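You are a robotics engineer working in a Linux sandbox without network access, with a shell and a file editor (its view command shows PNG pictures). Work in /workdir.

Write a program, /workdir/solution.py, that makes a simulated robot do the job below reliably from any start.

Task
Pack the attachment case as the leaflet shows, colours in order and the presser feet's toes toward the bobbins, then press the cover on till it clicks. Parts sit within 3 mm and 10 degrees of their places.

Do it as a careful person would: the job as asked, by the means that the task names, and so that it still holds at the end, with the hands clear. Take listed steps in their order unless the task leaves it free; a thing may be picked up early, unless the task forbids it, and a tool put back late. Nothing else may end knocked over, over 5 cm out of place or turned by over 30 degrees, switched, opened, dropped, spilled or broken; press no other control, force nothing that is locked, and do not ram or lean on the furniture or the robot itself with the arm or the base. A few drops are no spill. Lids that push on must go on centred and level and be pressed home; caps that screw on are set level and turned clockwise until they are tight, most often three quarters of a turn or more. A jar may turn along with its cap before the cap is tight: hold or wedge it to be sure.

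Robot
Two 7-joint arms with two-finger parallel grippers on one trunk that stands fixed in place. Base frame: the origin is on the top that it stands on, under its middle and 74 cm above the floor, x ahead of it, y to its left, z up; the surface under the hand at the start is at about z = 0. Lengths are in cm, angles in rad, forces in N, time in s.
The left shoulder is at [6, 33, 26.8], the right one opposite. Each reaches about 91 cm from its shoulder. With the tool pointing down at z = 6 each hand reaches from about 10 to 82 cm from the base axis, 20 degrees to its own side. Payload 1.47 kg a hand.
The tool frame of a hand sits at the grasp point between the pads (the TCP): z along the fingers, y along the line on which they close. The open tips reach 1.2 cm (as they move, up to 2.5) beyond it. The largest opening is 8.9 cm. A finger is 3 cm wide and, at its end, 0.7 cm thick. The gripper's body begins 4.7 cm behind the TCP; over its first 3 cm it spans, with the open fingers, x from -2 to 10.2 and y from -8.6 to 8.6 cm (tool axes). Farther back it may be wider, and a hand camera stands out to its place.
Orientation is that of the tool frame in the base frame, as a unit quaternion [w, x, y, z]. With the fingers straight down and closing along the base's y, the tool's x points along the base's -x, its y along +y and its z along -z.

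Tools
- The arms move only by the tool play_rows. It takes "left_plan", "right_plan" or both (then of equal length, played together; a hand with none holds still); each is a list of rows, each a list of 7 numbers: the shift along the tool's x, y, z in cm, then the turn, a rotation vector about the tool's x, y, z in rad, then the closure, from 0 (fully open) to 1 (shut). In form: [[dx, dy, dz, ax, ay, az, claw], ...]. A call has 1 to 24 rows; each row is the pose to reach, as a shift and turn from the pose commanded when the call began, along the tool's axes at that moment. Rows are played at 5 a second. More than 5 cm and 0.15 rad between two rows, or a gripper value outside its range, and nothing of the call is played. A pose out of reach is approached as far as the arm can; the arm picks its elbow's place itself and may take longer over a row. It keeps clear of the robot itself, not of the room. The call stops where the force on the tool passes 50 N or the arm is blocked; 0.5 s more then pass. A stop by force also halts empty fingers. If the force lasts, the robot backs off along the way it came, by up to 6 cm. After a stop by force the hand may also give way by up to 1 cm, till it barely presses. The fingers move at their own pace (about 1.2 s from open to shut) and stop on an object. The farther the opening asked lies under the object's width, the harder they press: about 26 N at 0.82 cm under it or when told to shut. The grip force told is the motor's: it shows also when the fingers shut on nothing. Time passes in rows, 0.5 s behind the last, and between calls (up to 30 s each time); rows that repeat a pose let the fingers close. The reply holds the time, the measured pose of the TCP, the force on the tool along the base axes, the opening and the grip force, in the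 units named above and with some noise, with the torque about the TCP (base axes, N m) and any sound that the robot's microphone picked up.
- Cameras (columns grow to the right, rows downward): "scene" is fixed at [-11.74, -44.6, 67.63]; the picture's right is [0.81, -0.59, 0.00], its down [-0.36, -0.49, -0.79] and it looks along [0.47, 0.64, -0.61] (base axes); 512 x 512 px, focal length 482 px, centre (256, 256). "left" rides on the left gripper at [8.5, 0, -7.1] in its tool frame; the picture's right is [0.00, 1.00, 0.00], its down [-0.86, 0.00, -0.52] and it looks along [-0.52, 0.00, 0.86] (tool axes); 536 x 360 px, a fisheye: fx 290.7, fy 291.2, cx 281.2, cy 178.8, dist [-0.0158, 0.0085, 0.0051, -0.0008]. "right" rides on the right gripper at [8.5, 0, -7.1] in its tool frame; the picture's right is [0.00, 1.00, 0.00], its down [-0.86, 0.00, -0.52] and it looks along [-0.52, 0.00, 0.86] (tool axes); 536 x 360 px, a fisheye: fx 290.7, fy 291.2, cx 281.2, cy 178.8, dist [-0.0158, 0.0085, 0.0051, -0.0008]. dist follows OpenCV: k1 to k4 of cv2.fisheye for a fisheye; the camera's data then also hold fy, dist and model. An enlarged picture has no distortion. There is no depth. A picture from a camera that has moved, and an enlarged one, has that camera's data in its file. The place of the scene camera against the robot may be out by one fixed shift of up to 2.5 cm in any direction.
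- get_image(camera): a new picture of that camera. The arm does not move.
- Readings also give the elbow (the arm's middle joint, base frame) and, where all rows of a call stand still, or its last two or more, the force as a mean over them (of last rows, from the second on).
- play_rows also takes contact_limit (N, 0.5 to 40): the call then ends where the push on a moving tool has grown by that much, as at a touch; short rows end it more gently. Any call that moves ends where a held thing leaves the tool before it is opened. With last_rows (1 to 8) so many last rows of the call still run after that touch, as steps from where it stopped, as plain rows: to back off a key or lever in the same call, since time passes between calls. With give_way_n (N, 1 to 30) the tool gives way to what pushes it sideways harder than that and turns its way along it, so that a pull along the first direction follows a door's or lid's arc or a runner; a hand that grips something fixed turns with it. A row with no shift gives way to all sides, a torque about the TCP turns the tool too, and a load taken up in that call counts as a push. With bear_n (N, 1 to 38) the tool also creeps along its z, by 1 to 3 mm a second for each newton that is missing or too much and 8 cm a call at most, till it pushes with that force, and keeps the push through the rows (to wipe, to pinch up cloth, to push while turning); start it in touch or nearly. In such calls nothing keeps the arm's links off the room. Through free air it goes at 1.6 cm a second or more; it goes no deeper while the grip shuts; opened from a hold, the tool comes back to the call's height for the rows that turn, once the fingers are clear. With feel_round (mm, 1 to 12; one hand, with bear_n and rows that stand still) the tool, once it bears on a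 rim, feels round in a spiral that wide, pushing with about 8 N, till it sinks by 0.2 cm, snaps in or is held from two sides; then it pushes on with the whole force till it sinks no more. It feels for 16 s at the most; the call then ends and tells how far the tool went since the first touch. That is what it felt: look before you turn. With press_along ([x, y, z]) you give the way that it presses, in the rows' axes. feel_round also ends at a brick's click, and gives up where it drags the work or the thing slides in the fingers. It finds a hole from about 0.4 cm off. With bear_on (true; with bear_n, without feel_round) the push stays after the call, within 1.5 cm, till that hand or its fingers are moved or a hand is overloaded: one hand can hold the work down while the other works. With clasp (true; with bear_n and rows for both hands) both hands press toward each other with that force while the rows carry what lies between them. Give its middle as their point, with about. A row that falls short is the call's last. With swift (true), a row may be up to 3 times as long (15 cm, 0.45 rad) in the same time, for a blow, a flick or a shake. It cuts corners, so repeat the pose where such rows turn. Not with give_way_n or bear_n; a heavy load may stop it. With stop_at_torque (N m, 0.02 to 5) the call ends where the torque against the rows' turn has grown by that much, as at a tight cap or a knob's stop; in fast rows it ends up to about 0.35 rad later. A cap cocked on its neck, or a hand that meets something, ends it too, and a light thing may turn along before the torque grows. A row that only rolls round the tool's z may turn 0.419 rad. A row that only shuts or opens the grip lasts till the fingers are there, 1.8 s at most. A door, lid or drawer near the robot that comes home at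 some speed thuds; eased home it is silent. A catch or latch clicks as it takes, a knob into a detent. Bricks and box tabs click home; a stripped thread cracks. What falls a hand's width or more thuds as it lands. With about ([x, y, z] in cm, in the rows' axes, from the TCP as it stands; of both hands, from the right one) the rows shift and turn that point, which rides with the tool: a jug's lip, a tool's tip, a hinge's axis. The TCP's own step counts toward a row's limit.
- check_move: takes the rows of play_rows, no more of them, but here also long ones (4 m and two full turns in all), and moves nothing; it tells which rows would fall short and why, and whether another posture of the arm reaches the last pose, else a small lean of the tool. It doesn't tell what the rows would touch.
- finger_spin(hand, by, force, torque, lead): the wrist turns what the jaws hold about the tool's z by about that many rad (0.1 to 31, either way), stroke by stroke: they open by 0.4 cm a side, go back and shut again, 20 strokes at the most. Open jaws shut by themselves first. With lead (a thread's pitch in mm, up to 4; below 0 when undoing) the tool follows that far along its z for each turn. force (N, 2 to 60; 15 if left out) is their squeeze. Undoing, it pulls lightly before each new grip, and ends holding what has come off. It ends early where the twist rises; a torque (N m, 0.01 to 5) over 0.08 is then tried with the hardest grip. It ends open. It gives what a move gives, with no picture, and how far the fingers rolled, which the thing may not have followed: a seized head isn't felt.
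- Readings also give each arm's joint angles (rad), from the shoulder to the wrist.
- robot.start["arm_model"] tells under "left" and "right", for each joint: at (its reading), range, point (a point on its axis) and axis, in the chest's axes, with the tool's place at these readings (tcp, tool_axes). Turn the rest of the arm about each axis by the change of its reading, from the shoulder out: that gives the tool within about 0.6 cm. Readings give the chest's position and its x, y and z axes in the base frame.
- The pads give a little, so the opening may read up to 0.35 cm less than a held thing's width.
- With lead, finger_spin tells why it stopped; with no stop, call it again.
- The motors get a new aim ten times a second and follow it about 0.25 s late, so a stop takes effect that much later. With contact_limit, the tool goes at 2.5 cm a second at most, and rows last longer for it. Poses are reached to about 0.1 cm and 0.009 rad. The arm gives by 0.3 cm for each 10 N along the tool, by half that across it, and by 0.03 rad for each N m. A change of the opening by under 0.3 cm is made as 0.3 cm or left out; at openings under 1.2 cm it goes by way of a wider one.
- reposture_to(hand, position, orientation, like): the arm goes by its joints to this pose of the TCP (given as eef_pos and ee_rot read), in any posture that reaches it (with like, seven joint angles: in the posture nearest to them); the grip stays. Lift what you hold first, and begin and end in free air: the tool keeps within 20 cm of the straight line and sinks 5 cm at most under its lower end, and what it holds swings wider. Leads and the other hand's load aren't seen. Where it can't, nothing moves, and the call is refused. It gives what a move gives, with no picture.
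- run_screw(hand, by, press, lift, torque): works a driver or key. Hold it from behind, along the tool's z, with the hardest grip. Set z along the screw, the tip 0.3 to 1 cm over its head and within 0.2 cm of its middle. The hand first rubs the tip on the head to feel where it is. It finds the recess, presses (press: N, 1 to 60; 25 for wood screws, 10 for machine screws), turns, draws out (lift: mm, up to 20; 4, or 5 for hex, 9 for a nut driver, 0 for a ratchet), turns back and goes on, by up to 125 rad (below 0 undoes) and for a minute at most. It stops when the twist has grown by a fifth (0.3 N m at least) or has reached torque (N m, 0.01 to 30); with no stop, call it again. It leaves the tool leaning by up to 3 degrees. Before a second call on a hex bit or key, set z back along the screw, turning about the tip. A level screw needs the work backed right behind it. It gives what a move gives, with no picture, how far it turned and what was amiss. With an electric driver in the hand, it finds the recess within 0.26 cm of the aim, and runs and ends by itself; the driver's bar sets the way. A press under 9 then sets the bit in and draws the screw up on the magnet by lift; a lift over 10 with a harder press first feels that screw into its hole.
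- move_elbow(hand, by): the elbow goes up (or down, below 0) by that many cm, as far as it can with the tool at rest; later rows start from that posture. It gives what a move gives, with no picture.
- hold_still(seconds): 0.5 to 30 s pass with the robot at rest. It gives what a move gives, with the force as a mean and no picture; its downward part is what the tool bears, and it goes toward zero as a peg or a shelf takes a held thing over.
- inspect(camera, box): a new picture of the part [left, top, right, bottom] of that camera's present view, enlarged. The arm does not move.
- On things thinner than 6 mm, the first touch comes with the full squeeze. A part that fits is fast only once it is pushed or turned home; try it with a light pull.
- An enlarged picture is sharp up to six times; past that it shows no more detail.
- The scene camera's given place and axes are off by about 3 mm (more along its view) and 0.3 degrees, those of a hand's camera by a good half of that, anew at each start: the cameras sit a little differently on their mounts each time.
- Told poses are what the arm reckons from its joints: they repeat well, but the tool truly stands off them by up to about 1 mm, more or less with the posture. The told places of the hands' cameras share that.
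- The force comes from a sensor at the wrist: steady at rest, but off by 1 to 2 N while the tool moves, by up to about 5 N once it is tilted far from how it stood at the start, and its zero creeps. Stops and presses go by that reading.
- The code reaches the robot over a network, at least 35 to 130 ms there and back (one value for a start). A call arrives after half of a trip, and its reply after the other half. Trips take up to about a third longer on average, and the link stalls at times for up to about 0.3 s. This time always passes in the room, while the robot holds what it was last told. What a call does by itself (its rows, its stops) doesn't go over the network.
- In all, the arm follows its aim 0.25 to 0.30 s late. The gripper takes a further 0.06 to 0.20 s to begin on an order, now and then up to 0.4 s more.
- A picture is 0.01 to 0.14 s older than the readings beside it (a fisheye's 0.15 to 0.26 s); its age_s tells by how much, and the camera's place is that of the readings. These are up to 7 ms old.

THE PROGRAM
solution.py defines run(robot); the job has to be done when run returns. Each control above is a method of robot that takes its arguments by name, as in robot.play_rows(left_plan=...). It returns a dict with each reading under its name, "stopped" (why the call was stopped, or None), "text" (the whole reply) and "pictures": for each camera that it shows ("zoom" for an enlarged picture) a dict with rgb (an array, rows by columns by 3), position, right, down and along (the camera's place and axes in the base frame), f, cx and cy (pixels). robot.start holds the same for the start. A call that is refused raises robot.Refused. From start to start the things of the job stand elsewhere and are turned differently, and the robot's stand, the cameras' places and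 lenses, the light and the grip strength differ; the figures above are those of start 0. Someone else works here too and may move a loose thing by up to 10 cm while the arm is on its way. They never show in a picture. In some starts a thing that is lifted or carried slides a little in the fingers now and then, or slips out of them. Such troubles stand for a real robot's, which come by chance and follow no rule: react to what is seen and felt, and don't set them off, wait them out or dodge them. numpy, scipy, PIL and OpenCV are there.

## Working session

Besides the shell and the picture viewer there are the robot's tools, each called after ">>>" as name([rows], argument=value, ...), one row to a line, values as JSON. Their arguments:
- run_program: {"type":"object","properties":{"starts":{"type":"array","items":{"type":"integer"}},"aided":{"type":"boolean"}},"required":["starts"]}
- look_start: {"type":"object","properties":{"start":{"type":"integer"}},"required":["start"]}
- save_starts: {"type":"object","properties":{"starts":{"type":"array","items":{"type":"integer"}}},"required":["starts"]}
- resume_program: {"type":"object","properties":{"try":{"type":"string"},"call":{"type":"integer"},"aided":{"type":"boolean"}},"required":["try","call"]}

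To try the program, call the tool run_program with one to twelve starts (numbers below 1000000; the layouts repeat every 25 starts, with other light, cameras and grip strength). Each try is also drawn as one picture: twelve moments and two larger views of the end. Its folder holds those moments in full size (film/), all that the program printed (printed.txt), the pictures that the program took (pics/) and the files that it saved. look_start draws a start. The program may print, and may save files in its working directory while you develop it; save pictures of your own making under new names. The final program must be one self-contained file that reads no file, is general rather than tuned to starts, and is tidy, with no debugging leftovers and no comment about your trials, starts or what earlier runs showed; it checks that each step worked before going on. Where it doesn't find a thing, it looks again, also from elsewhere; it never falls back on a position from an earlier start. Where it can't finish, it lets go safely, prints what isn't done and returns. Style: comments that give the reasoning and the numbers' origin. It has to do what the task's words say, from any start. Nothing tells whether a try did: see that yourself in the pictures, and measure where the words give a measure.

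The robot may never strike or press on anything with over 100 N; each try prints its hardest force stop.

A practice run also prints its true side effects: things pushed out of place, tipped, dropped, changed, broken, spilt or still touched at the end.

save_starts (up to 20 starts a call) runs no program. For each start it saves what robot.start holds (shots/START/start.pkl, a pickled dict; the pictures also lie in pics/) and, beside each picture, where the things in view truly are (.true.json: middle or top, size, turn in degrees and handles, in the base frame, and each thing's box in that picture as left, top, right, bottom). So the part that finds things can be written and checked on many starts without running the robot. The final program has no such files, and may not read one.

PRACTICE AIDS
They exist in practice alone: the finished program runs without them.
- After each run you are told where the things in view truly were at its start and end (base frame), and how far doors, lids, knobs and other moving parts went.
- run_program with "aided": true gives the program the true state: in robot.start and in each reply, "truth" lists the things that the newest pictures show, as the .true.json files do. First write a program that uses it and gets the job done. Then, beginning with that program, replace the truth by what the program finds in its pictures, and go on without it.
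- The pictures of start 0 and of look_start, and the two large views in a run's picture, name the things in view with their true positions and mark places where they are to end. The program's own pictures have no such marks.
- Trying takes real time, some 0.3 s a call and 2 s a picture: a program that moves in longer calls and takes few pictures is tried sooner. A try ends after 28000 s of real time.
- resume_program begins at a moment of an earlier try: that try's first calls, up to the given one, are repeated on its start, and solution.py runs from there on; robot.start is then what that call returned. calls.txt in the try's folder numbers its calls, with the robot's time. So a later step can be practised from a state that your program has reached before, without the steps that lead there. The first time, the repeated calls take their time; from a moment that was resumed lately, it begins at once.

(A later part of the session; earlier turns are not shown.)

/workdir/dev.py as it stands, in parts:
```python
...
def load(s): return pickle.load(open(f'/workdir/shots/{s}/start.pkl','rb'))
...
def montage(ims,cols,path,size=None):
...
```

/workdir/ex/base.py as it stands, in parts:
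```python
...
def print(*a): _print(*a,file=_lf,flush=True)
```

View /workdir/v/a.png

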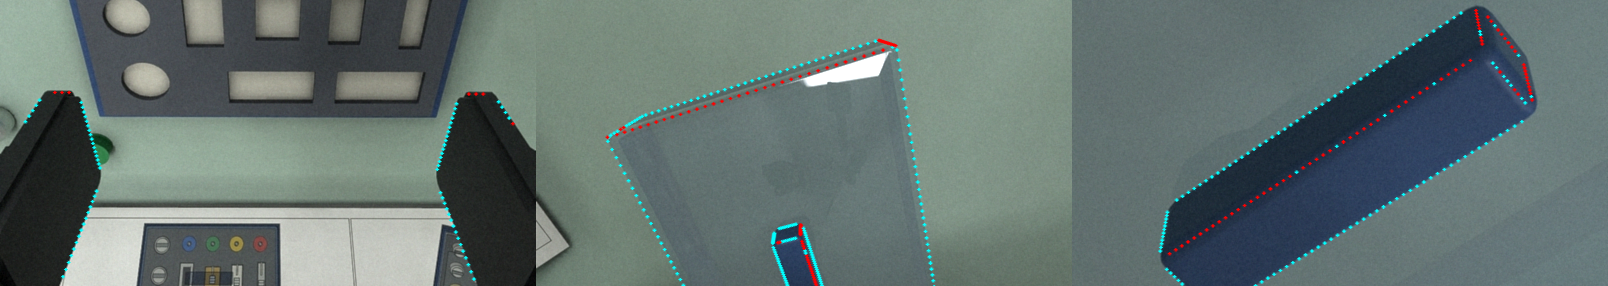

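```bash
cd /workdir; ls -la . src ex v runs | head -150; cat src/a_geom.py src/b_view.py
```

```text
.:
total 80
drwxr-xr-x  9 agent agent 4096 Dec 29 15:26 .
drwxr-xr-x 22 root  root  4096 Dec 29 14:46 ..
-rw-r--r--  1 agent agent 1582 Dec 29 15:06 dev.py
drwxr-xr-x  2 agent agent 4096 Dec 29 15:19 ex
-rw-r--r--  1 agent agent 1323 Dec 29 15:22 kin_test.py
-rw-r--r--  1 agent agent 1260 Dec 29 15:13 m_case.py
-rw-r--r--  1 agent agent 2383 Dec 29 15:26 m_case2.py
-rw-r--r--  1 agent agent 3035 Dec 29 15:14 m_parts.py
-rw-r--r--  1 agent agent 5108 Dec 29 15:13 meas.py
-rw-r--r--  1 agent agent 3075 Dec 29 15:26 meas2.py
-rw-r--r--  1 agent agent  368 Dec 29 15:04 mont.py
drwxr-xr-x  2 agent agent 4096 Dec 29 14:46 pics
drwxr-xr-x 11 agent agent 4096 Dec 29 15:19 runs
drwxr-xr-x 27 agent agent 4096 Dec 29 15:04 shots
-rw-r--r--  1 agent agent 5233 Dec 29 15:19 solution.py
drwxr-xr-x  2 agent agent 4096 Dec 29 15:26 src
drwxr-xr-x  3 agent agent 4096 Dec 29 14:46 start0
drwxr-xr-x  2 agent agent 4096 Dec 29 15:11 v

ex:
total 36
drwxr-xr-x 2 agent agent 4096 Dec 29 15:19 .
drwxr-xr-x 9 agent agent 4096 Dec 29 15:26 ..
-rw-r--r-- 1 agent agent 4467 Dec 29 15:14 base.py
-rw-r--r-- 1 agent agent  802 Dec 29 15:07 e1.py
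-rw-r--r-- 1 agent agent  719 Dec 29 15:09 e2.py
-rw-r--r-- 1 agent agent 1729 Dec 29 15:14 e3.py
-rw-r--r-- 1 agent agent  879 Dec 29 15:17 e4.py
-rw-r--r-- 1 agent agent  766 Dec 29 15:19 e5.py

runs:
total 44
drwxr-xr-x 11 agent agent 4096 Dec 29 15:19 .
drwxr-xr-x  9 agent agent 4096 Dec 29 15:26 ..
drwxr-xr-x  3 agent agent 4096 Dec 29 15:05 003_start7
drwxr-xr-x  4 agent agent 4096 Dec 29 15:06 004_start7
drwxr-xr-x  4 agent agent 4096 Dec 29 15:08 005_start0
drwxr-xr-x  4 agent agent 4096 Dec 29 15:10 006_start11
drwxr-xr-x  4 agent agent 4096 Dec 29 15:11 006_start20
drwxr-xr-x  4 agent agent 4096 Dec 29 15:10 006_start8
drwxr-xr-x  4 agent agent 4096 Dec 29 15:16 007_start0
drwxr-xr-x  4 agent agent 4096 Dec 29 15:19 008_start0
drwxr-xr-x  4 agent agent 4096 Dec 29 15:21 009_start0

src:
total 20
drwxr-xr-x 2 agent agent 4096 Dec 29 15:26 .
drwxr-xr-x 9 agent agent 4096 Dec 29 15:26 ..
-rw-r--r-- 1 agent agent 6396 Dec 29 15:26 a_geom.py
-rw-r--r-- 1 agent agent 3591 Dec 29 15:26 b_view.py

v:
total 56496
drwxr-xr-x 2 agent agent     4096 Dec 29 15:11 .
drwxr-xr-x 9 agent agent     4096 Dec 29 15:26 ..
-rw-r--r-- 1 agent agent   671952 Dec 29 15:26 a.png
-rw-r--r-- 1 agent agent  1507812 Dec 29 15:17 b.png
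-rw-r--r-- 1 agent agent 46580501 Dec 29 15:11 parts.pkl
-rw-r--r-- 1 agent agent  3256028 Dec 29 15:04 scenes0.png
-rw-r--r-- 1 agent agent  2498684 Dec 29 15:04 scenes18.png
-rw-r--r-- 1 agent agent  3312785 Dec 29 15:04 scenes9.png
import cv2
import numpy as np
from scipy.ndimage import gaussian_filter1d
from scipy.spatial.transform import Rotation

PI = np.pi
EX, EY, EZ = np.eye(3)


# ----------------------------------------------------------------------------
# Poses: 4 x 4 matrices, lengths in cm
# ----------------------------------------------------------------------------

def pose(position=(0, 0, 0), turn=(0, 0, 0)):
    """A pose from a position and a rotation vector."""
    T = np.eye(4)
    T[:3, :3] = cv2.Rodrigues(np.asarray(turn, float))[0]
    T[:3, 3] = position
    return T


def upright(x, y, z, yaw=0.0):
    return pose((x, y, z), (0, 0, yaw))


def inverse(T):
    inv = np.eye(4)
    inv[:3, :3] = T[:3, :3].T
    inv[:3, 3] = -T[:3, :3].T @ T[:3, 3]
    return inv


def apply(T, points):
    return np.asarray(points, float) @ T[:3, :3].T + T[:3, 3]


def turn_of(T):
    return Rotation.from_matrix(T[:3, :3]).as_rotvec()


def yaw_of(T):
    return np.arctan2(T[1, 0] - T[0, 1], T[0, 0] + T[1, 1])


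def lean_of(T):
    return np.arccos(np.clip(T[2, 2], -1, 1))


def shifted(T, by):
    """The same pose moved along the base axes."""
    return pose(by) @ T


def wrap(angle):
    return (angle + PI) % (2 * PI) - PI


def norm(v):
    return np.linalg.norm(v, axis=-1)


def unit(v):
    return v / (norm(v)[..., None] + 1e-12)


# ----------------------------------------------------------------------------
# Shapes: sampled edges for the camera, simple solids for hiding and clearance
# ----------------------------------------------------------------------------

class Shape:
    """A thing's edges and solids in its own frame (origin under its middle).

    Each edge sample holds its point, its direction, the normals of the two
    faces that meet there, the radius it is rounded with, and whether it is
    an inner corner.
    """

    def __init__(self, step):
        self.step = step
        self.edges = np.zeros((0, 14))
        self.solids = []

    def _add(self, point, along, face_a, face_b, radius, inner):
        n = len(point)
        columns = [np.broadcast_to(v, (n, 3)) for v in (point, along, face_a, face_b)]
        self.edges = np.vstack([self.edges, np.hstack(columns + [np.tile([radius, inner], (n, 1))])])

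    def line(self, a, b, face_a, face_b, radius=0.0, inner=False):
        a, b = np.array(a, float), np.array(b, float)
        length = norm(b - a)
        # The ends are left out: corners are blunt and confuse the edge search.
        trim = min(radius + 0.4 * self.step, length / 2) / length
        t = np.linspace(trim, 1 - trim, max(2, round(length / self.step)))
        axis = a + t[:, None] * (b - a) - radius * (np.array(face_a) + face_b)
        self._add(axis, (b - a) / length, face_a, face_b, radius, inner)

    def rim(self, x, y, w, l, z, face, radius=0.0, hole=False, inner=False):
        """The four level edges of a rectangle whose level face looks along face."""
        for out, side, a, b in ((EX, EY, w, l), (EY, EX, l, w)):
            for sign in (-1, 1):
                middle = np.array([x, y, z]) + sign * out * a / 2
                wall = -sign * out if hole else sign * out
                self.line(middle - side * b / 2, middle + side * b / 2, wall, face, radius, inner)

    def posts(self, x, y, w, l, z0, z1, radius=0.0):
        for i in (-1, 1):
            for j in (-1, 1):
                corner = (x + i * w / 2, y + j * l / 2)
                self.line((*corner, z0), (*corner, z1), i * EX, j * EY, radius)

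    def block(self, x, y, w, l, z0, z1, radius=0.0):
        """A box; one that starts above z = 0 stands on another and has no lower rim."""
        self.rim(x, y, w, l, z1, EZ, radius)
        if z0 == 0:
            self.rim(x, y, w, l, z0, -EZ, radius)
        self.posts(x, y, w, l, z0, z1, radius)
        self.solids.append(("box", x, y, w / 2, l / 2, z0, z1))

    def ring(self, x, y, r, z, face_a, face_b, inner=False):
        """A level circle; its faces are given as (outward, upward)."""
        n = max(10, round(2 * PI * r / self.step))
        angle = np.arange(n) * 2 * PI / n
        out = np.stack([np.cos(angle), np.sin(angle), 0 * angle], 1)
        faces = [unit(out * f[0] + EZ * f[1]) for f in (face_a, face_b)]
        self._add(out * r + (x, y, z), np.cross(EZ, out), *faces, 0.0, inner)

    def cone(self, x, y, r0, r1, z0, z1):
        self.solids.append(("cone", x, y, r0, r1, z0, z1))

    def distance(self, points):
        """Distance of points from the solids, below 0 inside."""
        best = np.full(points.shape[:-1], np.inf)
        for kind, x, y, a, b, z0, z1 in self.solids:
            dx, dy, z = points[..., 0] - x, points[..., 1] - y, points[..., 2]
            gaps = [abs(z - (z0 + z1) / 2) - (z1 - z0) / 2]
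            if kind == "box":
                gaps += [abs(dx) - a, abs(dy) - b]
            else:
                gaps.append(np.hypot(dx, dy) - a - (b - a) * np.clip((z - z0) / (z1 - z0), 0, 1))
            outside = np.sqrt(sum(np.maximum(g, 0) ** 2 for g in gaps))
            best = np.minimum(best, outside + np.minimum(np.maximum.reduce(gaps), 0))
        return best

    def outline(self, eye):
        """Points, directions and weights of all edges as seen from eye; hidden ones weigh 0."""
        point, along, face_a, face_b = (self.edges[:, i:i + 3] for i in (0, 3, 6, 9))
        radius, inner = self.edges[:, 12], self.edges[:, 13] > 0
        sight = unit(eye - point)
        front_a, front_b = (face_a * sight).sum(1) > 0, (face_b * sight).sum(1) > 0
        crease = front_a & front_b
        # A rounded edge shows where the sight grazes it. With both faces in view it
        # is only a soft band with a wandering highlight, and so it counts little.
        graze = unit(np.cross(along, sight))
        graze *= np.sign((graze * (face_a + face_b)).sum(1))[:, None]
        point = point + radius[:, None] * np.where(crease[:, None], unit(face_a + face_b), graze)
        weight = np.where(inner, crease, front_a | front_b) * np.where(crease & (radius > 0), 0.15, 1.0)
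        if self.solids:
            seen = np.flatnonzero(weight)
            start = point[seen] + 0.6 * (radius[seen, None]) * (face_a + face_b)[seen]
            rays = start[:, None] + sight[seen, None] * np.geomspace(0.06, 4.5, 16)[:, None]
            weight[seen] *= self.distance(rays).min(1) > -0.012
        return point, along, weight


# ----------------------------------------------------------------------------
# Pictures, and fitting a shape's edges to them
# ----------------------------------------------------------------------------

class View:
    """A picture and its camera; offset corrects the camera's told place (camera axes)."""

    def __init__(self, picture, offset=(0, 0, 0)):
        self.data = picture
        self.image = picture["rgb"].astype(np.float32) if "rgb" in picture else None
        self.axes = np.array([picture["right"], picture["down"], picture["along"]], float).T
        self.eye = np.array(picture["position"], float) + self.axes @ offset
        self.f = picture["f"]

    def pixels(self, points):
        """Array coordinates (column, row) of points; the told centre counts from a pixel's corner."""
        c = (np.asarray(points, float) - self.eye) @ self.axes
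        if self.data.get("model") == "fisheye":
            r = np.hypot(c[..., 0], c[..., 1]) + 1e-9
            angle = np.minimum(np.arctan2(r, c[..., 2]), 1.5)
            scale = angle * np.polyval([*self.data["dist"][::-1], 1], angle ** 2) / r
        else:
            scale = 1 / np.maximum(c[..., 2], 1e-3)
        focal = (self.f, self.data.get("fy", self.f))
        return c[..., :2] * scale[..., None] * focal + (self.data["cx"] - 0.5, self.data["cy"] - 0.5)

    def inside(self, uv, border=0):
        rows, columns = self.image.shape[:2]
        return ((uv >= border) & (uv <= (columns - 1 - border, rows - 1 - border))).all(-1)

    def sample(self, uv):
        uv = uv.astype(np.float32)
        return cv2.remap(self.image, uv[..., 0], uv[..., 1], cv2.INTER_LINEAR,
                         borderMode=cv2.BORDER_REPLICATE)

    def scale_at(self, point):
        """Pixels per cm at a point."""
        return self.f / norm(point - self.eye)

    def nearest_edges(self, uv, normal, reach):
        """Offset (px) along each normal to the likeliest edge, and its strength from 0 to 1."""
        t = np.arange(-int(2.5 * reach + 4), int(2.5 * reach + 4) + 1)
        lines = uv[:, None] + normal[:, None] * t[:, None]
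        along = (normal[:, ::-1] * (-1, 1))[:, None]
        # Three parallel lines, 2 px apart, average the grain out.
        profile = sum(self.sample(lines + k * along) for k in (-2, 0, 2)) / 3
        slope = norm(gaussian_filter1d(profile, 1.0, axis=1, order=1))
        # Grain makes slopes of about 1 grey level a pixel, true edges 4 and more.
        strength = slope ** 2 / (slope ** 2 + 3.0 ** 2)
        peak = (slope[:, 1:-1] >= slope[:, :-2]) & (slope[:, 1:-1] > slope[:, 2:])
        merit = peak * (strength * slope ** 0.3)[:, 1:-1] * np.exp(-t[1:-1] ** 2 / (2 * reach ** 2))
        row, i = np.arange(len(uv)), merit.argmax(1) + 1
        left, top, right = slope[row, i - 1], slope[row, i], slope[row, i + 1]
        offset = t[i] + np.clip(0.5 * (left - right) / np.minimum(left - 2 * top + right, -1e-6), -1, 1)
        return offset, strength[row, i] * (merit.max(1) > 0)

    def edges_of(self, shape, T, hides=None):
        """A posed shape's visible edges: own points, pixels, normals in the picture, weights."""
        point, along, weight = shape.outline(apply(inverse(T), self.eye))
        world = apply(T, point)
        uv = self.pixels(world)
        direction = self.pixels(world + 0.01 * along @ T[:3, :3].T) - uv
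        keep = (weight > 0) & self.inside(uv, 4)
        if hides is not None:
            keep[keep] = ~hides(world[keep], self.eye)
        return point[keep], uv[keep], unit(direction[keep])[:, ::-1] * (1, -1), weight[keep]
```

```bash
cd /workdir; cat dev.py ex/base.py kin_test.py; cat meas2.py m_case2.py
```

```text
import pickle,json,numpy as np,cv2
def load(s): return pickle.load(open(f'/workdir/shots/{s}/start.pkl','rb'))
def truth(s):
    T={}
    for c in ['scene','left','right']:
        for t in json.load(open(f'/workdir/shots/{s}/pics/000_{c}.true.json'))['things']:
            T[(t['name'],tuple(t['centre']))]=t
    return list(T.values())
def project(p,X):
    X=np.asarray(X,float)
    d=X-np.asarray(p['position'])
    x=d@np.asarray(p['right']);y=d@np.asarray(p['down']);z=d@np.asarray(p['along'])
    if p.get('model')=='fisheye':
        r=np.hypot(x,y)+1e-12; th=np.arctan2(r,z); k=p['dist']; t2=th*th
        td=th*(1+t2*(k[0]+t2*(k[1]+t2*(k[2]+t2*k[3]))))
        return np.stack([p['cx']+p['f']*td*x/r,p['cy']+p['fy']*td*y/r],-1)
    return np.stack([p['cx']+p['f']*x/z,p['cy']+p.get('fy',p['f'])*y/z],-1)
def sample(p,X):
    uv=project(p,X).astype(np.float32)
    return cv2.remap(p['rgb'],uv[...,0],uv[...,1],cv2.INTER_CUBIC)
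def readpic(path):
    p=json.load(open(path.replace('.png','.json')))
    p={k:(np.array(v) if isinstance(v,list) else v) for k,v in p.items()}
    p['rgb']=cv2.imread(path)[...,::-1].copy()
    return p
def montage(ims,cols,path,size=None):
    if size: ims=[cv2.resize(i,size,interpolation=cv2.INTER_AREA) for i in ims]
    h=max(i.shape[0] for i in ims);w=max(i.shape[1] for i in ims)
    rows=(len(ims)+cols-1)//cols
    m=np.zeros((rows*h,cols*w,3),np.uint8)
    for k,i in enumerate(ims):
        if i.ndim==2: i=np.dstack([i]*3)
        m[k//cols*h:k//cols*h+i.shape[0],k%cols*w:k%cols*w+i.shape[1]]=i
    cv2.imwrite(path,m[...,::-1])
import numpy as np, cv2, pickle, time
from scipy.spatial.transform import Rotation as Rot
def project(p,X):
    X=np.asarray(X,float)
    d=X-np.asarray(p['position'])
    x=d@np.asarray(p['right']);y=d@np.asarray(p['down']);z=d@np.asarray(p['along'])
    if p.get('model')=='fisheye':
        r=np.hypot(x,y)+1e-12; th=np.arctan2(r,z); k=p['dist']; t2=th*th
        td=th*(1+t2*(k[0]+t2*(k[1]+t2*(k[2]+t2*k[3]))))
        return np.stack([p['cx']+p['f']*td*x/r,p['cy']+p['fy']*td*y/r],-1)
    return np.stack([p['cx']+p['f']*x/z,p['cy']+p.get('fy',p['f'])*y/z],-1)
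def Rz(a): return Rot.from_rotvec([0,0,a]).as_matrix()
def Ry(a): return Rot.from_rotvec([0,a,0]).as_matrix()
DOWN=np.diag([-1.,1,-1])
def down(yaw,tilt=0): return Rz(yaw)@DOWN@Ry(tilt)
CAMP=np.array([8.5,0,-7.1]); CAMA=np.array([-.517,0,.856])
LOG=[]
class Arm:
    def __init__(s,robot,name):
        s.robot=robot;s.name=name;s.claw=0.;s.read(robot.start)
        p=robot.start['pictures'][name]; s.lens=p
        s.cp=s.R.T@(p['position']-s.p); s.cR=s.R.T@np.array([p['right'],p['down'],p['along']]).T
    def read(s,r):
        s.r=r
        s.p=np.array(r[s.name+'_eef_pos']);q=r[s.name+'_ee_rot'];s.R=Rot.from_quat([*q[1:],q[0]]).as_matrix()
        s.q=np.array(r[s.name+'_joint angles']);s.gap=r[s.name+'_finger_gap'];s.F=np.array(r[s.name+'_contact_force'])
    def rows(s,rows,**kw):
        r=s.robot.play_rows(**{s.name+'_plan':[[float(v) for v in x] for x in rows]},**kw); s.read(r); 
        if r['stopped']: print('STOP',r['stopped'])
        return r
    def move(s,p,R=None,claw=None,step=4.5,hold=1,**kw):
        R=s.R if R is None else R
        if claw is not None: s.claw=claw
        for it in range(6):
            d=s.R.T@(np.array(p)-s.p); w=Rot.from_matrix(s.R.T@R).as_rotvec()
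            n=int(max(np.linalg.norm(d)/step,np.linalg.norm(w)/.14))+1
            m=min(n,24-hold)
            rows=[[*(d*k/n),*(w*k/n),s.claw] for k in range(1,m+1)]
            r=s.rows(rows+[rows[-1]]*hold,**kw)
            if m==n or r['stopped']: break
        print(s.name,'move',np.round(p,2),'err',np.round(s.p-p,2),np.round(Rot.from_matrix(s.R@R.T).as_rotvec(),3),'q',s.q,'t',r['time'])
        return r
    def cam(s):
        A=s.R@s.cR
        return dict(s.lens,position=s.p+s.R@s.cp,right=A[:,0],down=A[:,1],along=A[:,2])
    def zoom(s,c,rad,tag=''):
        cam=s.cam(); uv=project(cam,c); h=rad*291/np.linalg.norm(np.array(c)-cam['position'])
        box=[int(max(0,uv[0]-h)),int(max(0,uv[1]-h)),int(min(535,uv[0]+h)),int(min(359,uv[1]+h))]
        p=s.robot.inspect(camera=s.name,box=box)['pictures']['zoom']
        p=dict(p,tag=tag,tp=s.p,tR=s.R,q=s.q,gap=s.gap,box=box,arm=s.name); LOG.append(p); return p
    def image(s,tag=''):
        p=s.robot.get_image(camera=s.name)['pictures'][s.name]
        p=dict(p,tag=tag,tp=s.p,tR=s.R,q=s.q,gap=s.gap,arm=s.name); LOG.append(p); return p
    def look(s,c,yaw,tilt,dist):
        R=down(yaw,tilt)
        return s.move(np.array(c)-R@CAMA*dist-R@CAMP,R,hold=2)
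def save(): pickle.dump(LOG,open('z.pkl','wb'))
def thing(robot,name,k=0): return [t for t in robot.start['truth'] if t['name']==name][k]
def wrap(a): return (a+np.pi)%(2*np.pi)-np.pi
class PArm(Arm):
    def __init__(s,robot,name):
        Arm.__init__(s,robot,name); s.side=1 if name=='left' else -1; s.sh=np.array([6,33*s.side]); s.tilt=0.
        s.yaw=s.az(s.p)+s.side*((s.side*(0-s.az(s.p))+.8)%(2*np.pi)-.8)
    def az(s,p): return np.arctan2(p[1]-s.sh[1],p[0]-s.sh[0])
    def go(s,p,yaw,tilt=0,claw=None,hold=1,quiet=False,**kw):
        if claw is not None: s.claw=claw
        p=np.array(p,float); p0=s.p.copy()
        n=int(max(np.linalg.norm(p-p0)/4.5,np.hypot(yaw-s.yaw,tilt-s.tilt)/.135))+1
        P=[(p0+(p-p0)*k/n,down(s.yaw+(yaw-s.yaw)*k/n,s.tilt+(tilt-s.tilt)*k/n)) for k in range(1,n+1)]
        P+=[P[-1]]*hold
        for i in range(0,len(P),20):
            r=s.rows([[*(s.R.T@(a-s.p)),*Rot.from_matrix(s.R.T@b).as_rotvec(),s.claw] for a,b in P[i:i+20]],**kw)
            if r['stopped']: break
        s.yaw=yaw;s.tilt=tilt
        if not quiet: print(s.name,'go',np.round(p,2),round(yaw,2),round(tilt,2),'err',np.round(s.p-p,2),np.round(Rot.from_matrix(s.R@down(yaw,tilt).T).as_rotvec(),3),'q',s.q,'t',r['time'])
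        return r
    def look(s,c,yaw,tilt,dist):
        R=down(yaw,tilt)
        return s.go(np.array(c)-R@CAMA*dist-R@CAMP,yaw,tilt,hold=2)
_lf=open('log.txt','w')
_print=print
def print(*a): _print(*a,file=_lf,flush=True)
from dev import *
from scipy.spatial.transform import Rotation as Rot
def Rz(a): return Rot.from_rotvec([0,0,a]).as_matrix()
def Ry(a): return Rot.from_rotvec([0,a,0]).as_matrix()
def down(yaw,tilt=0): return Rz(yaw)@np.diag([-1.,1,-1])@Ry(tilt)
def fk(m,q):
    R=np.eye(3);t=np.array([0,0,26.8]);P=[];A=[]
    for p,a,d in zip(np.array(m['point']),np.array(m['axis']),q-np.array(m['at'])):
        P.append(R@p+t);A.append(R@a)
        S=Rot.from_rotvec(a*d).as_matrix(); t=t+R@(p-S@p);R=R@S
    return R@m['tcp']+t,R@np.array(m['tool_axes']).T,np.array(P),np.array(A)
def ik(m,q,p,R):
    for it in range(4):
        x,Q,P,A=fk(m,q);J=np.vstack([np.cross(A,x-P).T/30,A.T])
        e=np.r_[(p-x)/30,Rot.from_matrix(R@Q.T).as_rotvec()]
        q=q+J.T@np.linalg.solve(J@J.T+1e-5*np.eye(6),e)
    return q
for s in (20,8,11):
    m=load(s)['arm_model']['right'];o=pickle.load(open(f'runs/006_start{s}/z.pkl','rb'))
    for a,b in zip(o,o[1:]):
        q=a['q'];w=Rot.from_matrix(a['tR'].T@b['tR']).as_rotvec()
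        for k in np.linspace(0,1,15)[1:]: q=ik(m,q,a['tp']+(b['tp']-a['tp'])*k,a['tR']@Rot.from_rotvec(w*k).as_matrix())
        if s!=11: print(np.round(q-b['q'],2),np.round(fk(m,q)[2][3]-fk(m,b['q'])[2][3],1),np.round(fk(m,b['q'])[0]-b['tp'],2))
print([ (s,load(s)['left_elbow']) for s in (3,21,23,9,6,24,12)])
exec(open('/workdir/src/a_geom.py').read()); exec(open('/workdir/src/b_view.py').read())
from dev import *
def bundle(objs,sigs,dps=.03,pix=False,foc=False):
    names=[];x=[];pri=[]
    def add(n,v,s):
        if n not in names: names.append(n);x.append(v);pri.append(s)
        return names.index(n)
    ipx=[add('pix',0,1 if pix else 1e-4)]
    for k,o in enumerate(objs):
        o['ip']={n:add(n,v,.2) for n,v in o['par'].items() if n not in o.get('fix',())}
        o['ix']=[add(f'pose{k}{i}',v,1 if i!=2 else o.get('zs',.04)) for i,v in enumerate(o['pose'])] if 'pose' in o else []
        o['V']=[]
        for j,p in enumerate(o['views']):
            V=View(p);V.p=p
            V.im=[add(f'm{p["run"]}_{i}',0,.3 if i<3 else .004) for i in range(6)]+[add(f'm{p["run"]}_f',0,.01 if foc else 1e-6)]
            V.id=[add(f'd{k}_{j}_{i}',0,dps if 'pose' in o else 1e-4) for i in range(3)]
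            V.a0=V.axes.copy();V.e0=V.eye.copy();V.f0=V.f;o['V'].append(V)
    x=np.array(x,float);x0=x.copy();pri=np.array(pri)
    def shape(o,x): return o['build'](dict(o['par'],**{n:x[i] for n,i in o['ip'].items()}))
    def geo(o,V,x,S,vis=False):
        m=x[V.im];V.axes=V.a0@pose(turn=m[3:6])[:3,:3];V.eye=V.e0+V.a0@m[:3]+x[V.id];V.f=V.f0*(1+m[6])
        if o['ix']: T=upright(*x[o['ix']])
        else: T=pose(V.p['tp']);T[:3,:3]=V.a0@o['cR'].T
        sol=S.solids
        if not vis: S.solids=[]
        P,A,W=S.outline(apply(inverse(T),V.eye));S.solids=sol
        return V.pixels(apply(T,P))+x[ipx[0]],V.pixels(apply(T,P+.01*A))+x[ipx[0]],W
    for sig in sigs:
        H=np.diag(1/pri**2);b=(x0-x)/pri**2;res=[]
        for o in objs:
            S=shape(o,x);Sd={}
            for i in o['ip'].values():
                y=x.copy();y[i]+=1e-6;Sd[i]=shape(o,y)
                if len(Sd[i].edges)!=len(S.edges): Sd[i]=S
            for V in o['V']:
                uv,uv2,W=geo(o,V,x,S,True);v=(W>0)&V.inside(uv,5);n=unit(uv2-uv)[:,::-1]*(1,-1)
                off,w=V.nearest_edges(uv[v],n[v],sig)
                w=W[v]*w/(1+(off/(.6*sig))**2)
                idx=list(o['ip'].values())+o['ix']+V.im+V.id+ipx;J=[]
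                for i in idx:
                    y=x.copy();y[i]+=1e-6
                    J.append(((geo(o,V,y,Sd.get(i,S))[0]-uv)*n).sum(1)[v]/1e-6)
                J=np.clip(np.array(J).T,-5e3,5e3)
                H[np.ix_(idx,idx)]+=J.T@(w[:,None]*J)/2;b[idx]+=J.T@(w*off)/2
                res.append(np.sqrt((w*off**2).sum()/w.sum()));V.uv=uv[v];V.w=w/W[v]
        x=x+np.linalg.solve(H,b)
    print('res',np.round(res,2))
    print('; '.join(f'{n}={v:.3f}' for n,v in zip(names,x) if n[0] not in 'dm' or n[1] not in '0123456789'))
    print('; '.join(f'{n}={v:.4f}' for n,v in zip(names,x) if n[0]=='m' and n[1] in '0123456789'))
    print('dp rms',np.std([v for n,v in zip(names,x) if n[0]=='d' and n[1] in '0123456789']))
def draw(V):
    im=np.clip(V.image*1.4,0,255).astype(np.uint8).copy()
    for (u,v),w in zip(V.uv,V.w): cv2.circle(im,(int(u*16+.5),int(v*16+.5)),18,(255,0,0) if w<.2 else (0,255,255),-1,cv2.LINE_AA,4)
    return im
from meas2 import *
o=pickle.load(open('runs/005_start0/z.pkl','rb'))[1:]
o2=pickle.load(open('runs/007_start0/z.pkl','rb'))
for p in o+o2: p['run']=0
par=dict(zb=1.0,zf=1.58,zp=1.23,bw=21,bl=14.6,br=.1,fw=19.6,fl=13.2,fr=.01,pegz=2.5,pegr=.16,pegv=-4.5,cl=.12)
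P=dict(zip=(-7.7,-.2,1.1,3.6),gl=(-4.1,-.2,1.6,3.0),hem=(-.5,-.2,2.2,2.5),seam=(3.4,-.2,1.9,3.4),n1=(-6.4,4.4,4.8,2.2),n2=(-.2,4.4,4.8,2.2))
C=dict(oil=(7.0,4.0,1.3),c1=(7.4,-.3,1.15),c2=(7.4,-4.3,1.15))
for k,v in {**P,**C}.items(): par.update({k+s:a for s,a in zip('uv',v)})
for i in range(4): par[f'peg{i}']=-7.5+3.6*i
def build(q):
    S=Shape(.35);S.block(0,0,q['bw'],q['bl'],0,q['zb'],q['br']);S.rim(0,0,q['fw'],q['fl'],q['zf'],EZ,0)
    for k in P:
        a=[q[k+'u'],q[k+'v'],P[k][2]+q['cl'],P[k][3]+q['cl']]; S.rim(*a,q['zf'],EZ,hole=True);S.rim(*a,q['zp'],EZ,hole=True,inner=True)
    for k in C:
        a=[q[k+'u'],q[k+'v'],C[k][2]+q['cl']/2]; S.ring(*a,q['zf'],(-1,0),(0,1));S.ring(*a,q['zp'],(-1,0),(0,1),True)
    for i in range(4): S.ring(q[f'peg{i}'],q['pegv'],q['pegr'],q['pegz'],(1,1),(0,1))
    return S
def fing(q):
    S=Shape(.15);g=q['g']
    for s in(-1,1):
        S.line((-1.2,s*g,q['tip']),(1.2,s*g,q['tip']),-s*EY,EZ)
        S.line((-q['x0'],s*g,q['tip']-.4),(-q['x0'],s*g,-1.5),-s*EY,-EX)
        S.line((q['x1'],s*(g+q['th']),q['tip']-.3),(q['x1'],s*(g+q['th']),q['tip']-1.1),s*EY,EX)
        S.line((q['x2'],s*(g+.1),q['tip']-.1),(q['x2'],s*(g+.55),q['tip']-.1),EZ,EX)
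    return S
def cover(q):
    S=Shape(.4);S.rim(0,0,q['cw'],q['cl_'],q['cz'],EZ,0);S.rim(0,0,q['cw'],q['cl_'],0,-EZ,0);S.posts(0,0,q['cw'],q['cl_'],0,q['cz'])
    S.step=.15;S.block(0,0,q['hw'],q['hl'],q['cz'],q['hz'],q['hr']);S.rim(0,0,q['hw'],q['hl'],q['hz0'],-EZ,q['hr'])
    return S
st=load(0);p=st['pictures']['left'];cR=np.diag([-1.,1,-1])@np.array([p['right'],p['down'],p['along']]).T
objs=[dict(build=build,par=par,views=o,pose=[35.95,23.41,0,-np.pi/2],fix=['bw','bl','fr']),
 dict(build=fing,par=dict(g=4.44,tip=1.2,x0=1.5,x1=1.5,x2=1.45,th=.65),views=[o[0],o[1],o[6],o[7]],cR=cR,fix=['g']),
 dict(build=cover,par=dict(cw=20.4,cl_=14,cz=5.4,hw=6,hl=1.2,hz=6.9,hr=.2,hz0=5.4),views=o2[:10],pose=[37.6,55.6,0,np.radians(-94)])]
bundle(objs,sigs=(10,8,8,6,6,4,4,3,2,2,1.5,1.5,1,1),pix=True,foc=True)
montage([draw(objs[1]['V'][0])[250:],draw(objs[2]['V'][2])[:286],draw(objs[2]['V'][5])[100:386]],3,'v/a.png')
```

View /workdir/start0/pics/000_scene.png

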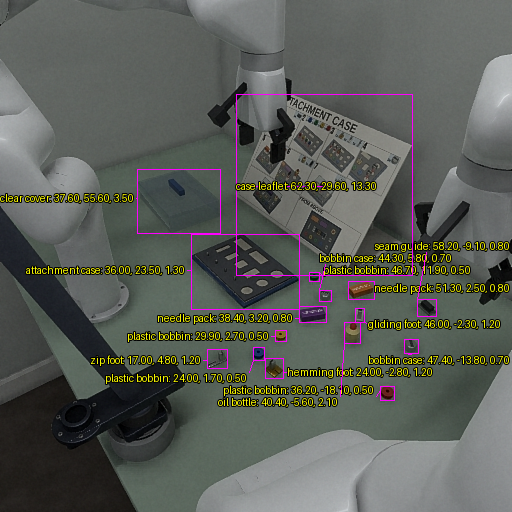

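```bash
cd /workdir; python -c "
from dev import *
o=pickle.load(open('runs/005_start0/z.pkl','rb'))
print(len(o),[p['rgb'].shape for p in o])
montage([p['rgb'] for p in o[:6]],3,'v/a.png')
"; cat m_case.py m_parts.py
```

```text
12 [(360, 536, 3), (536, 536, 3), (536, 536, 3), (536, 536, 3), (536, 536, 3), (536, 536, 3), (536, 536, 3), (536, 536, 3), (536, 536, 3), (536, 536, 3), (536, 536, 3), (536, 536, 3)]
from meas import *
o=pickle.load(open('runs/005_start0/z.pkl','rb'))[1:]
for p in o: p['run']=0
par=dict(zb=1.0,zf=1.5,zp=1.1,bw=21,bl=14.6,fw=19.9,fl=13.5,pegz=2.5,pegr=.19,pegv=-4.6)
P=dict(zip=(-7.8,-.3,1.3,3.8),gl=(-4.15,-.3,1.8,3.2),hem=(-.5,-.3,2.4,2.7),seam=(3.45,-.3,2.1,3.6),n1=(-6.5,4.35,5,2.4),n2=(-.2,4.35,5,2.4))
C=dict(oil=(7.1,3.95,1.4),c1=(7.5,-.4,1.25),c2=(7.5,-4.5,1.25))
for k,v in P.items(): par.update({k+s:a for s,a in zip('uvwl',v)})
for k,v in C.items(): par.update({k+s:a for s,a in zip('uvr',v)})
for i in range(4): par[f'peg{i}']=-7.7+3.7*i
def build(q):
    E=[rect(0,0,q['bw'],q['bl'],q['zb'],(40,30)),rect(0,0,q['bw'],q['bl'],0,(40,30),1),rect(0,0,q['fw'],q['fl'],q['zf'],(40,30),-1)]
    for k in P:
        a=[q[k+s] for s in 'uvwl']; E+=[rect(*a,q['zf'],face=1),rect(*a,q['zp'],face=-1)]
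    for k in C:
        a=[q[k+s] for s in 'uvr']; E+=[ring(*a,q['zf'],face=1),ring(*a,q['zp'],face=-1)]
    for i in range(4): E.append(ring(q[f'peg{i}'],q['pegv'],q['pegr'],q['pegz'],10))
    return np.vstack(E),[('box',0,0,q['fw'],q['fl'],q['zb'],q['zp']-.02)]
r=bundle([dict(build=build,par=par,views=o,pose=[36,23.5,-np.pi/2],fix=['bw','bl'])],sigs=(8,6,6,4,3,2,2,1.5,1.5,1))
montage([draw(o[i]) for i in (0,2,6,7,9,10)],3,'v/a.png')
from meas import *
D=pickle.load(open('v/parts.pkl','rb'))
def foot(n):
    def b(q):
        w,l,t,sw,sl,ys=q[n+'w'],q[n+'l'],q['t'],q['sw'],q[n+'sl'],q[n+'ys']
        sx,sy,h,pt,fz=q['sx'],q['sy'],q['h'],q['pt'],q['fz']
        xy=[(-w/2,-l/2),(-sw/2,-l/2),(-sw/2,-l/2+sl),(sw/2,-l/2+sl),(sw/2,-l/2),(w/2,-l/2),(w/2,l/2),(-w/2,l/2)]
        E=[loop(xy,t,(4,8,2,8,4,20,10,20)),rect(0,0,w,l,0,(10,20),1),posts(0,ys,sx,sy,t,h,10),rect(0,ys,sx,sy,t,(5,5),1)]
        S=[('box',0,0,w,l,0,t),('box',0,ys,sx,sy,t,fz)]
        for s in(-1,1):
            E+=[rect(0,ys+s*(sy-pt)/2,sx,pt,h,(6,3))];S+=[('box',0,ys+s*(sy-pt)/2,sx,pt,fz,h)]
            E+=[line((i*sx/2,ys+s*(sy/2-pt),fz),(i*sx/2,ys+s*(sy/2-pt),h),5) for i in(-1,1)]
            E+=[line((s*sx/2,ys-sy/2+pt,fz),(s*sx/2,ys+sy/2-pt,fz),3)]
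        return np.vstack(E),S
    return b
fp=dict(t=.35,sw=.2,sx=.8,sy=1.0,h=2.4,pt=.32,fz=1.6)
def seam(q):
    return np.vstack([rect(0,0,q['gw'],q['gl'],q['gt'],(10,20)),rect(0,0,q['gw'],q['gl'],0,(10,20),1),rect(0,0,q['bw'],q['bl'],q['bh'],(10,20)),rect(0,0,q['bw'],q['bl'],q['gt'],(10,20),1),posts(0,0,q['bw'],q['bl'],q['gt'],q['bh'])]),[('box',0,0,q['gw'],q['gl'],0,q['gt']),('box',0,0,q['bw'],q['bl'],0,q['bh'])]
def bob(q):
    return np.vstack([ring(0,0,q['br'],q['bz'],60),ring(0,0,q['br0'],0,60,1),ring(0,0,q['hr'],q['bz'],24)]),[('cone',0,0,q['br'],q['br'],0,q['bz'])]
def bc(q):
    return np.vstack([ring(0,0,q['cr1'],q['cz'],60),ring(0,0,q['cr'],0,60,1),rect(0,0,q['lw'],q['ll'],q['lz'],(14,3))]),[('cone',0,0,q['cr1'],q['cr1'],0,q['cz']),('box',0,0,q['lw'],q['ll'],0,q['lz'])]
def pack(q):
    return np.vstack([rect(0,0,q['nw'],q['nl'],q['nz'],(30,14)),rect(0,0,q['nw'],q['nl'],0,(30,14),1),posts(0,0,q['nw'],q['nl'],0,q['nz'],8)]),[('box',0,0,q['nw'],q['nl'],0,q['nz'])]
def oil(q):
    return np.vstack([ring(0,0,q['or'],q['oz'],60),ring(0,0,q['or'],0,60,1),ring(0,0,q['kr'],q['kz'],30),ring(0,0,q['tr'],q['tz'],14)]),[('cone',0,0,q['or'],q['or'],0,q['oz']),('cone',0,0,q['or'],q['kr'],q['oz'],q['kz']),('cone',0,0,q['kr'],q['kr'],q['kz'],3.6),('cone',0,0,q['kr'],q['tr'],3.6,q['tz'])]
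M={'zip foot':(foot('z'),dict(fp,zw=1.1,zl=3.6,zsl=1.6,zys=1.05)),
'gliding foot':(foot('g'),dict(fp,gw_=0,gw=1.6,gl=3.0,gsl=1.35,gys=.65)),
'hemming foot':(foot('h'),dict(fp,hw=2.2,hl=2.5,hsl=1.05,hys=.45)),
'seam guide':(lambda q:seam({k[1:]:v for k,v in q.items()}),dict(Sgw=1.9,Sgl=3.4,Sgt=.55,Sbw=1.2,Sbl=2.6,Sbh=1.6)),
'plastic bobbin':(bob,dict(br=1.05,br0=1.05,bz=.9,hr=.31)),
'bobbin case':(bc,dict(cr=1.15,cr1=.98,cz=1.25,lw=1.8,ll=.45,lz=1.4)),
'needle pack':(pack,dict(nw=4.8,nl=2.2,nz=1.5)),
'oil bottle':(oil,{'or':1.3,'oz':2.5,'kr':.65,'kz':3.0,'tr':.2,'tz':4.2})}
objs=[]
for (n,s),v in D.items():
    for p in v: p['run']=s
    t=v[0]['truth']; objs.append(dict(build=M[n][0],par=M[n][1],views=v,pose=[*t['centre'][:2],np.radians(t['yaw'])]))
r=bundle(objs,sigs=(20,16,14,12,10,8,8,6,6,4,4,3,3,2,2,2,1.5,1.5))
ims=[draw(o['views'][i])[40:500,40:500] for o in objs for i in (1,2)]
montage(ims,6,'v/a.png',(320,320))
```

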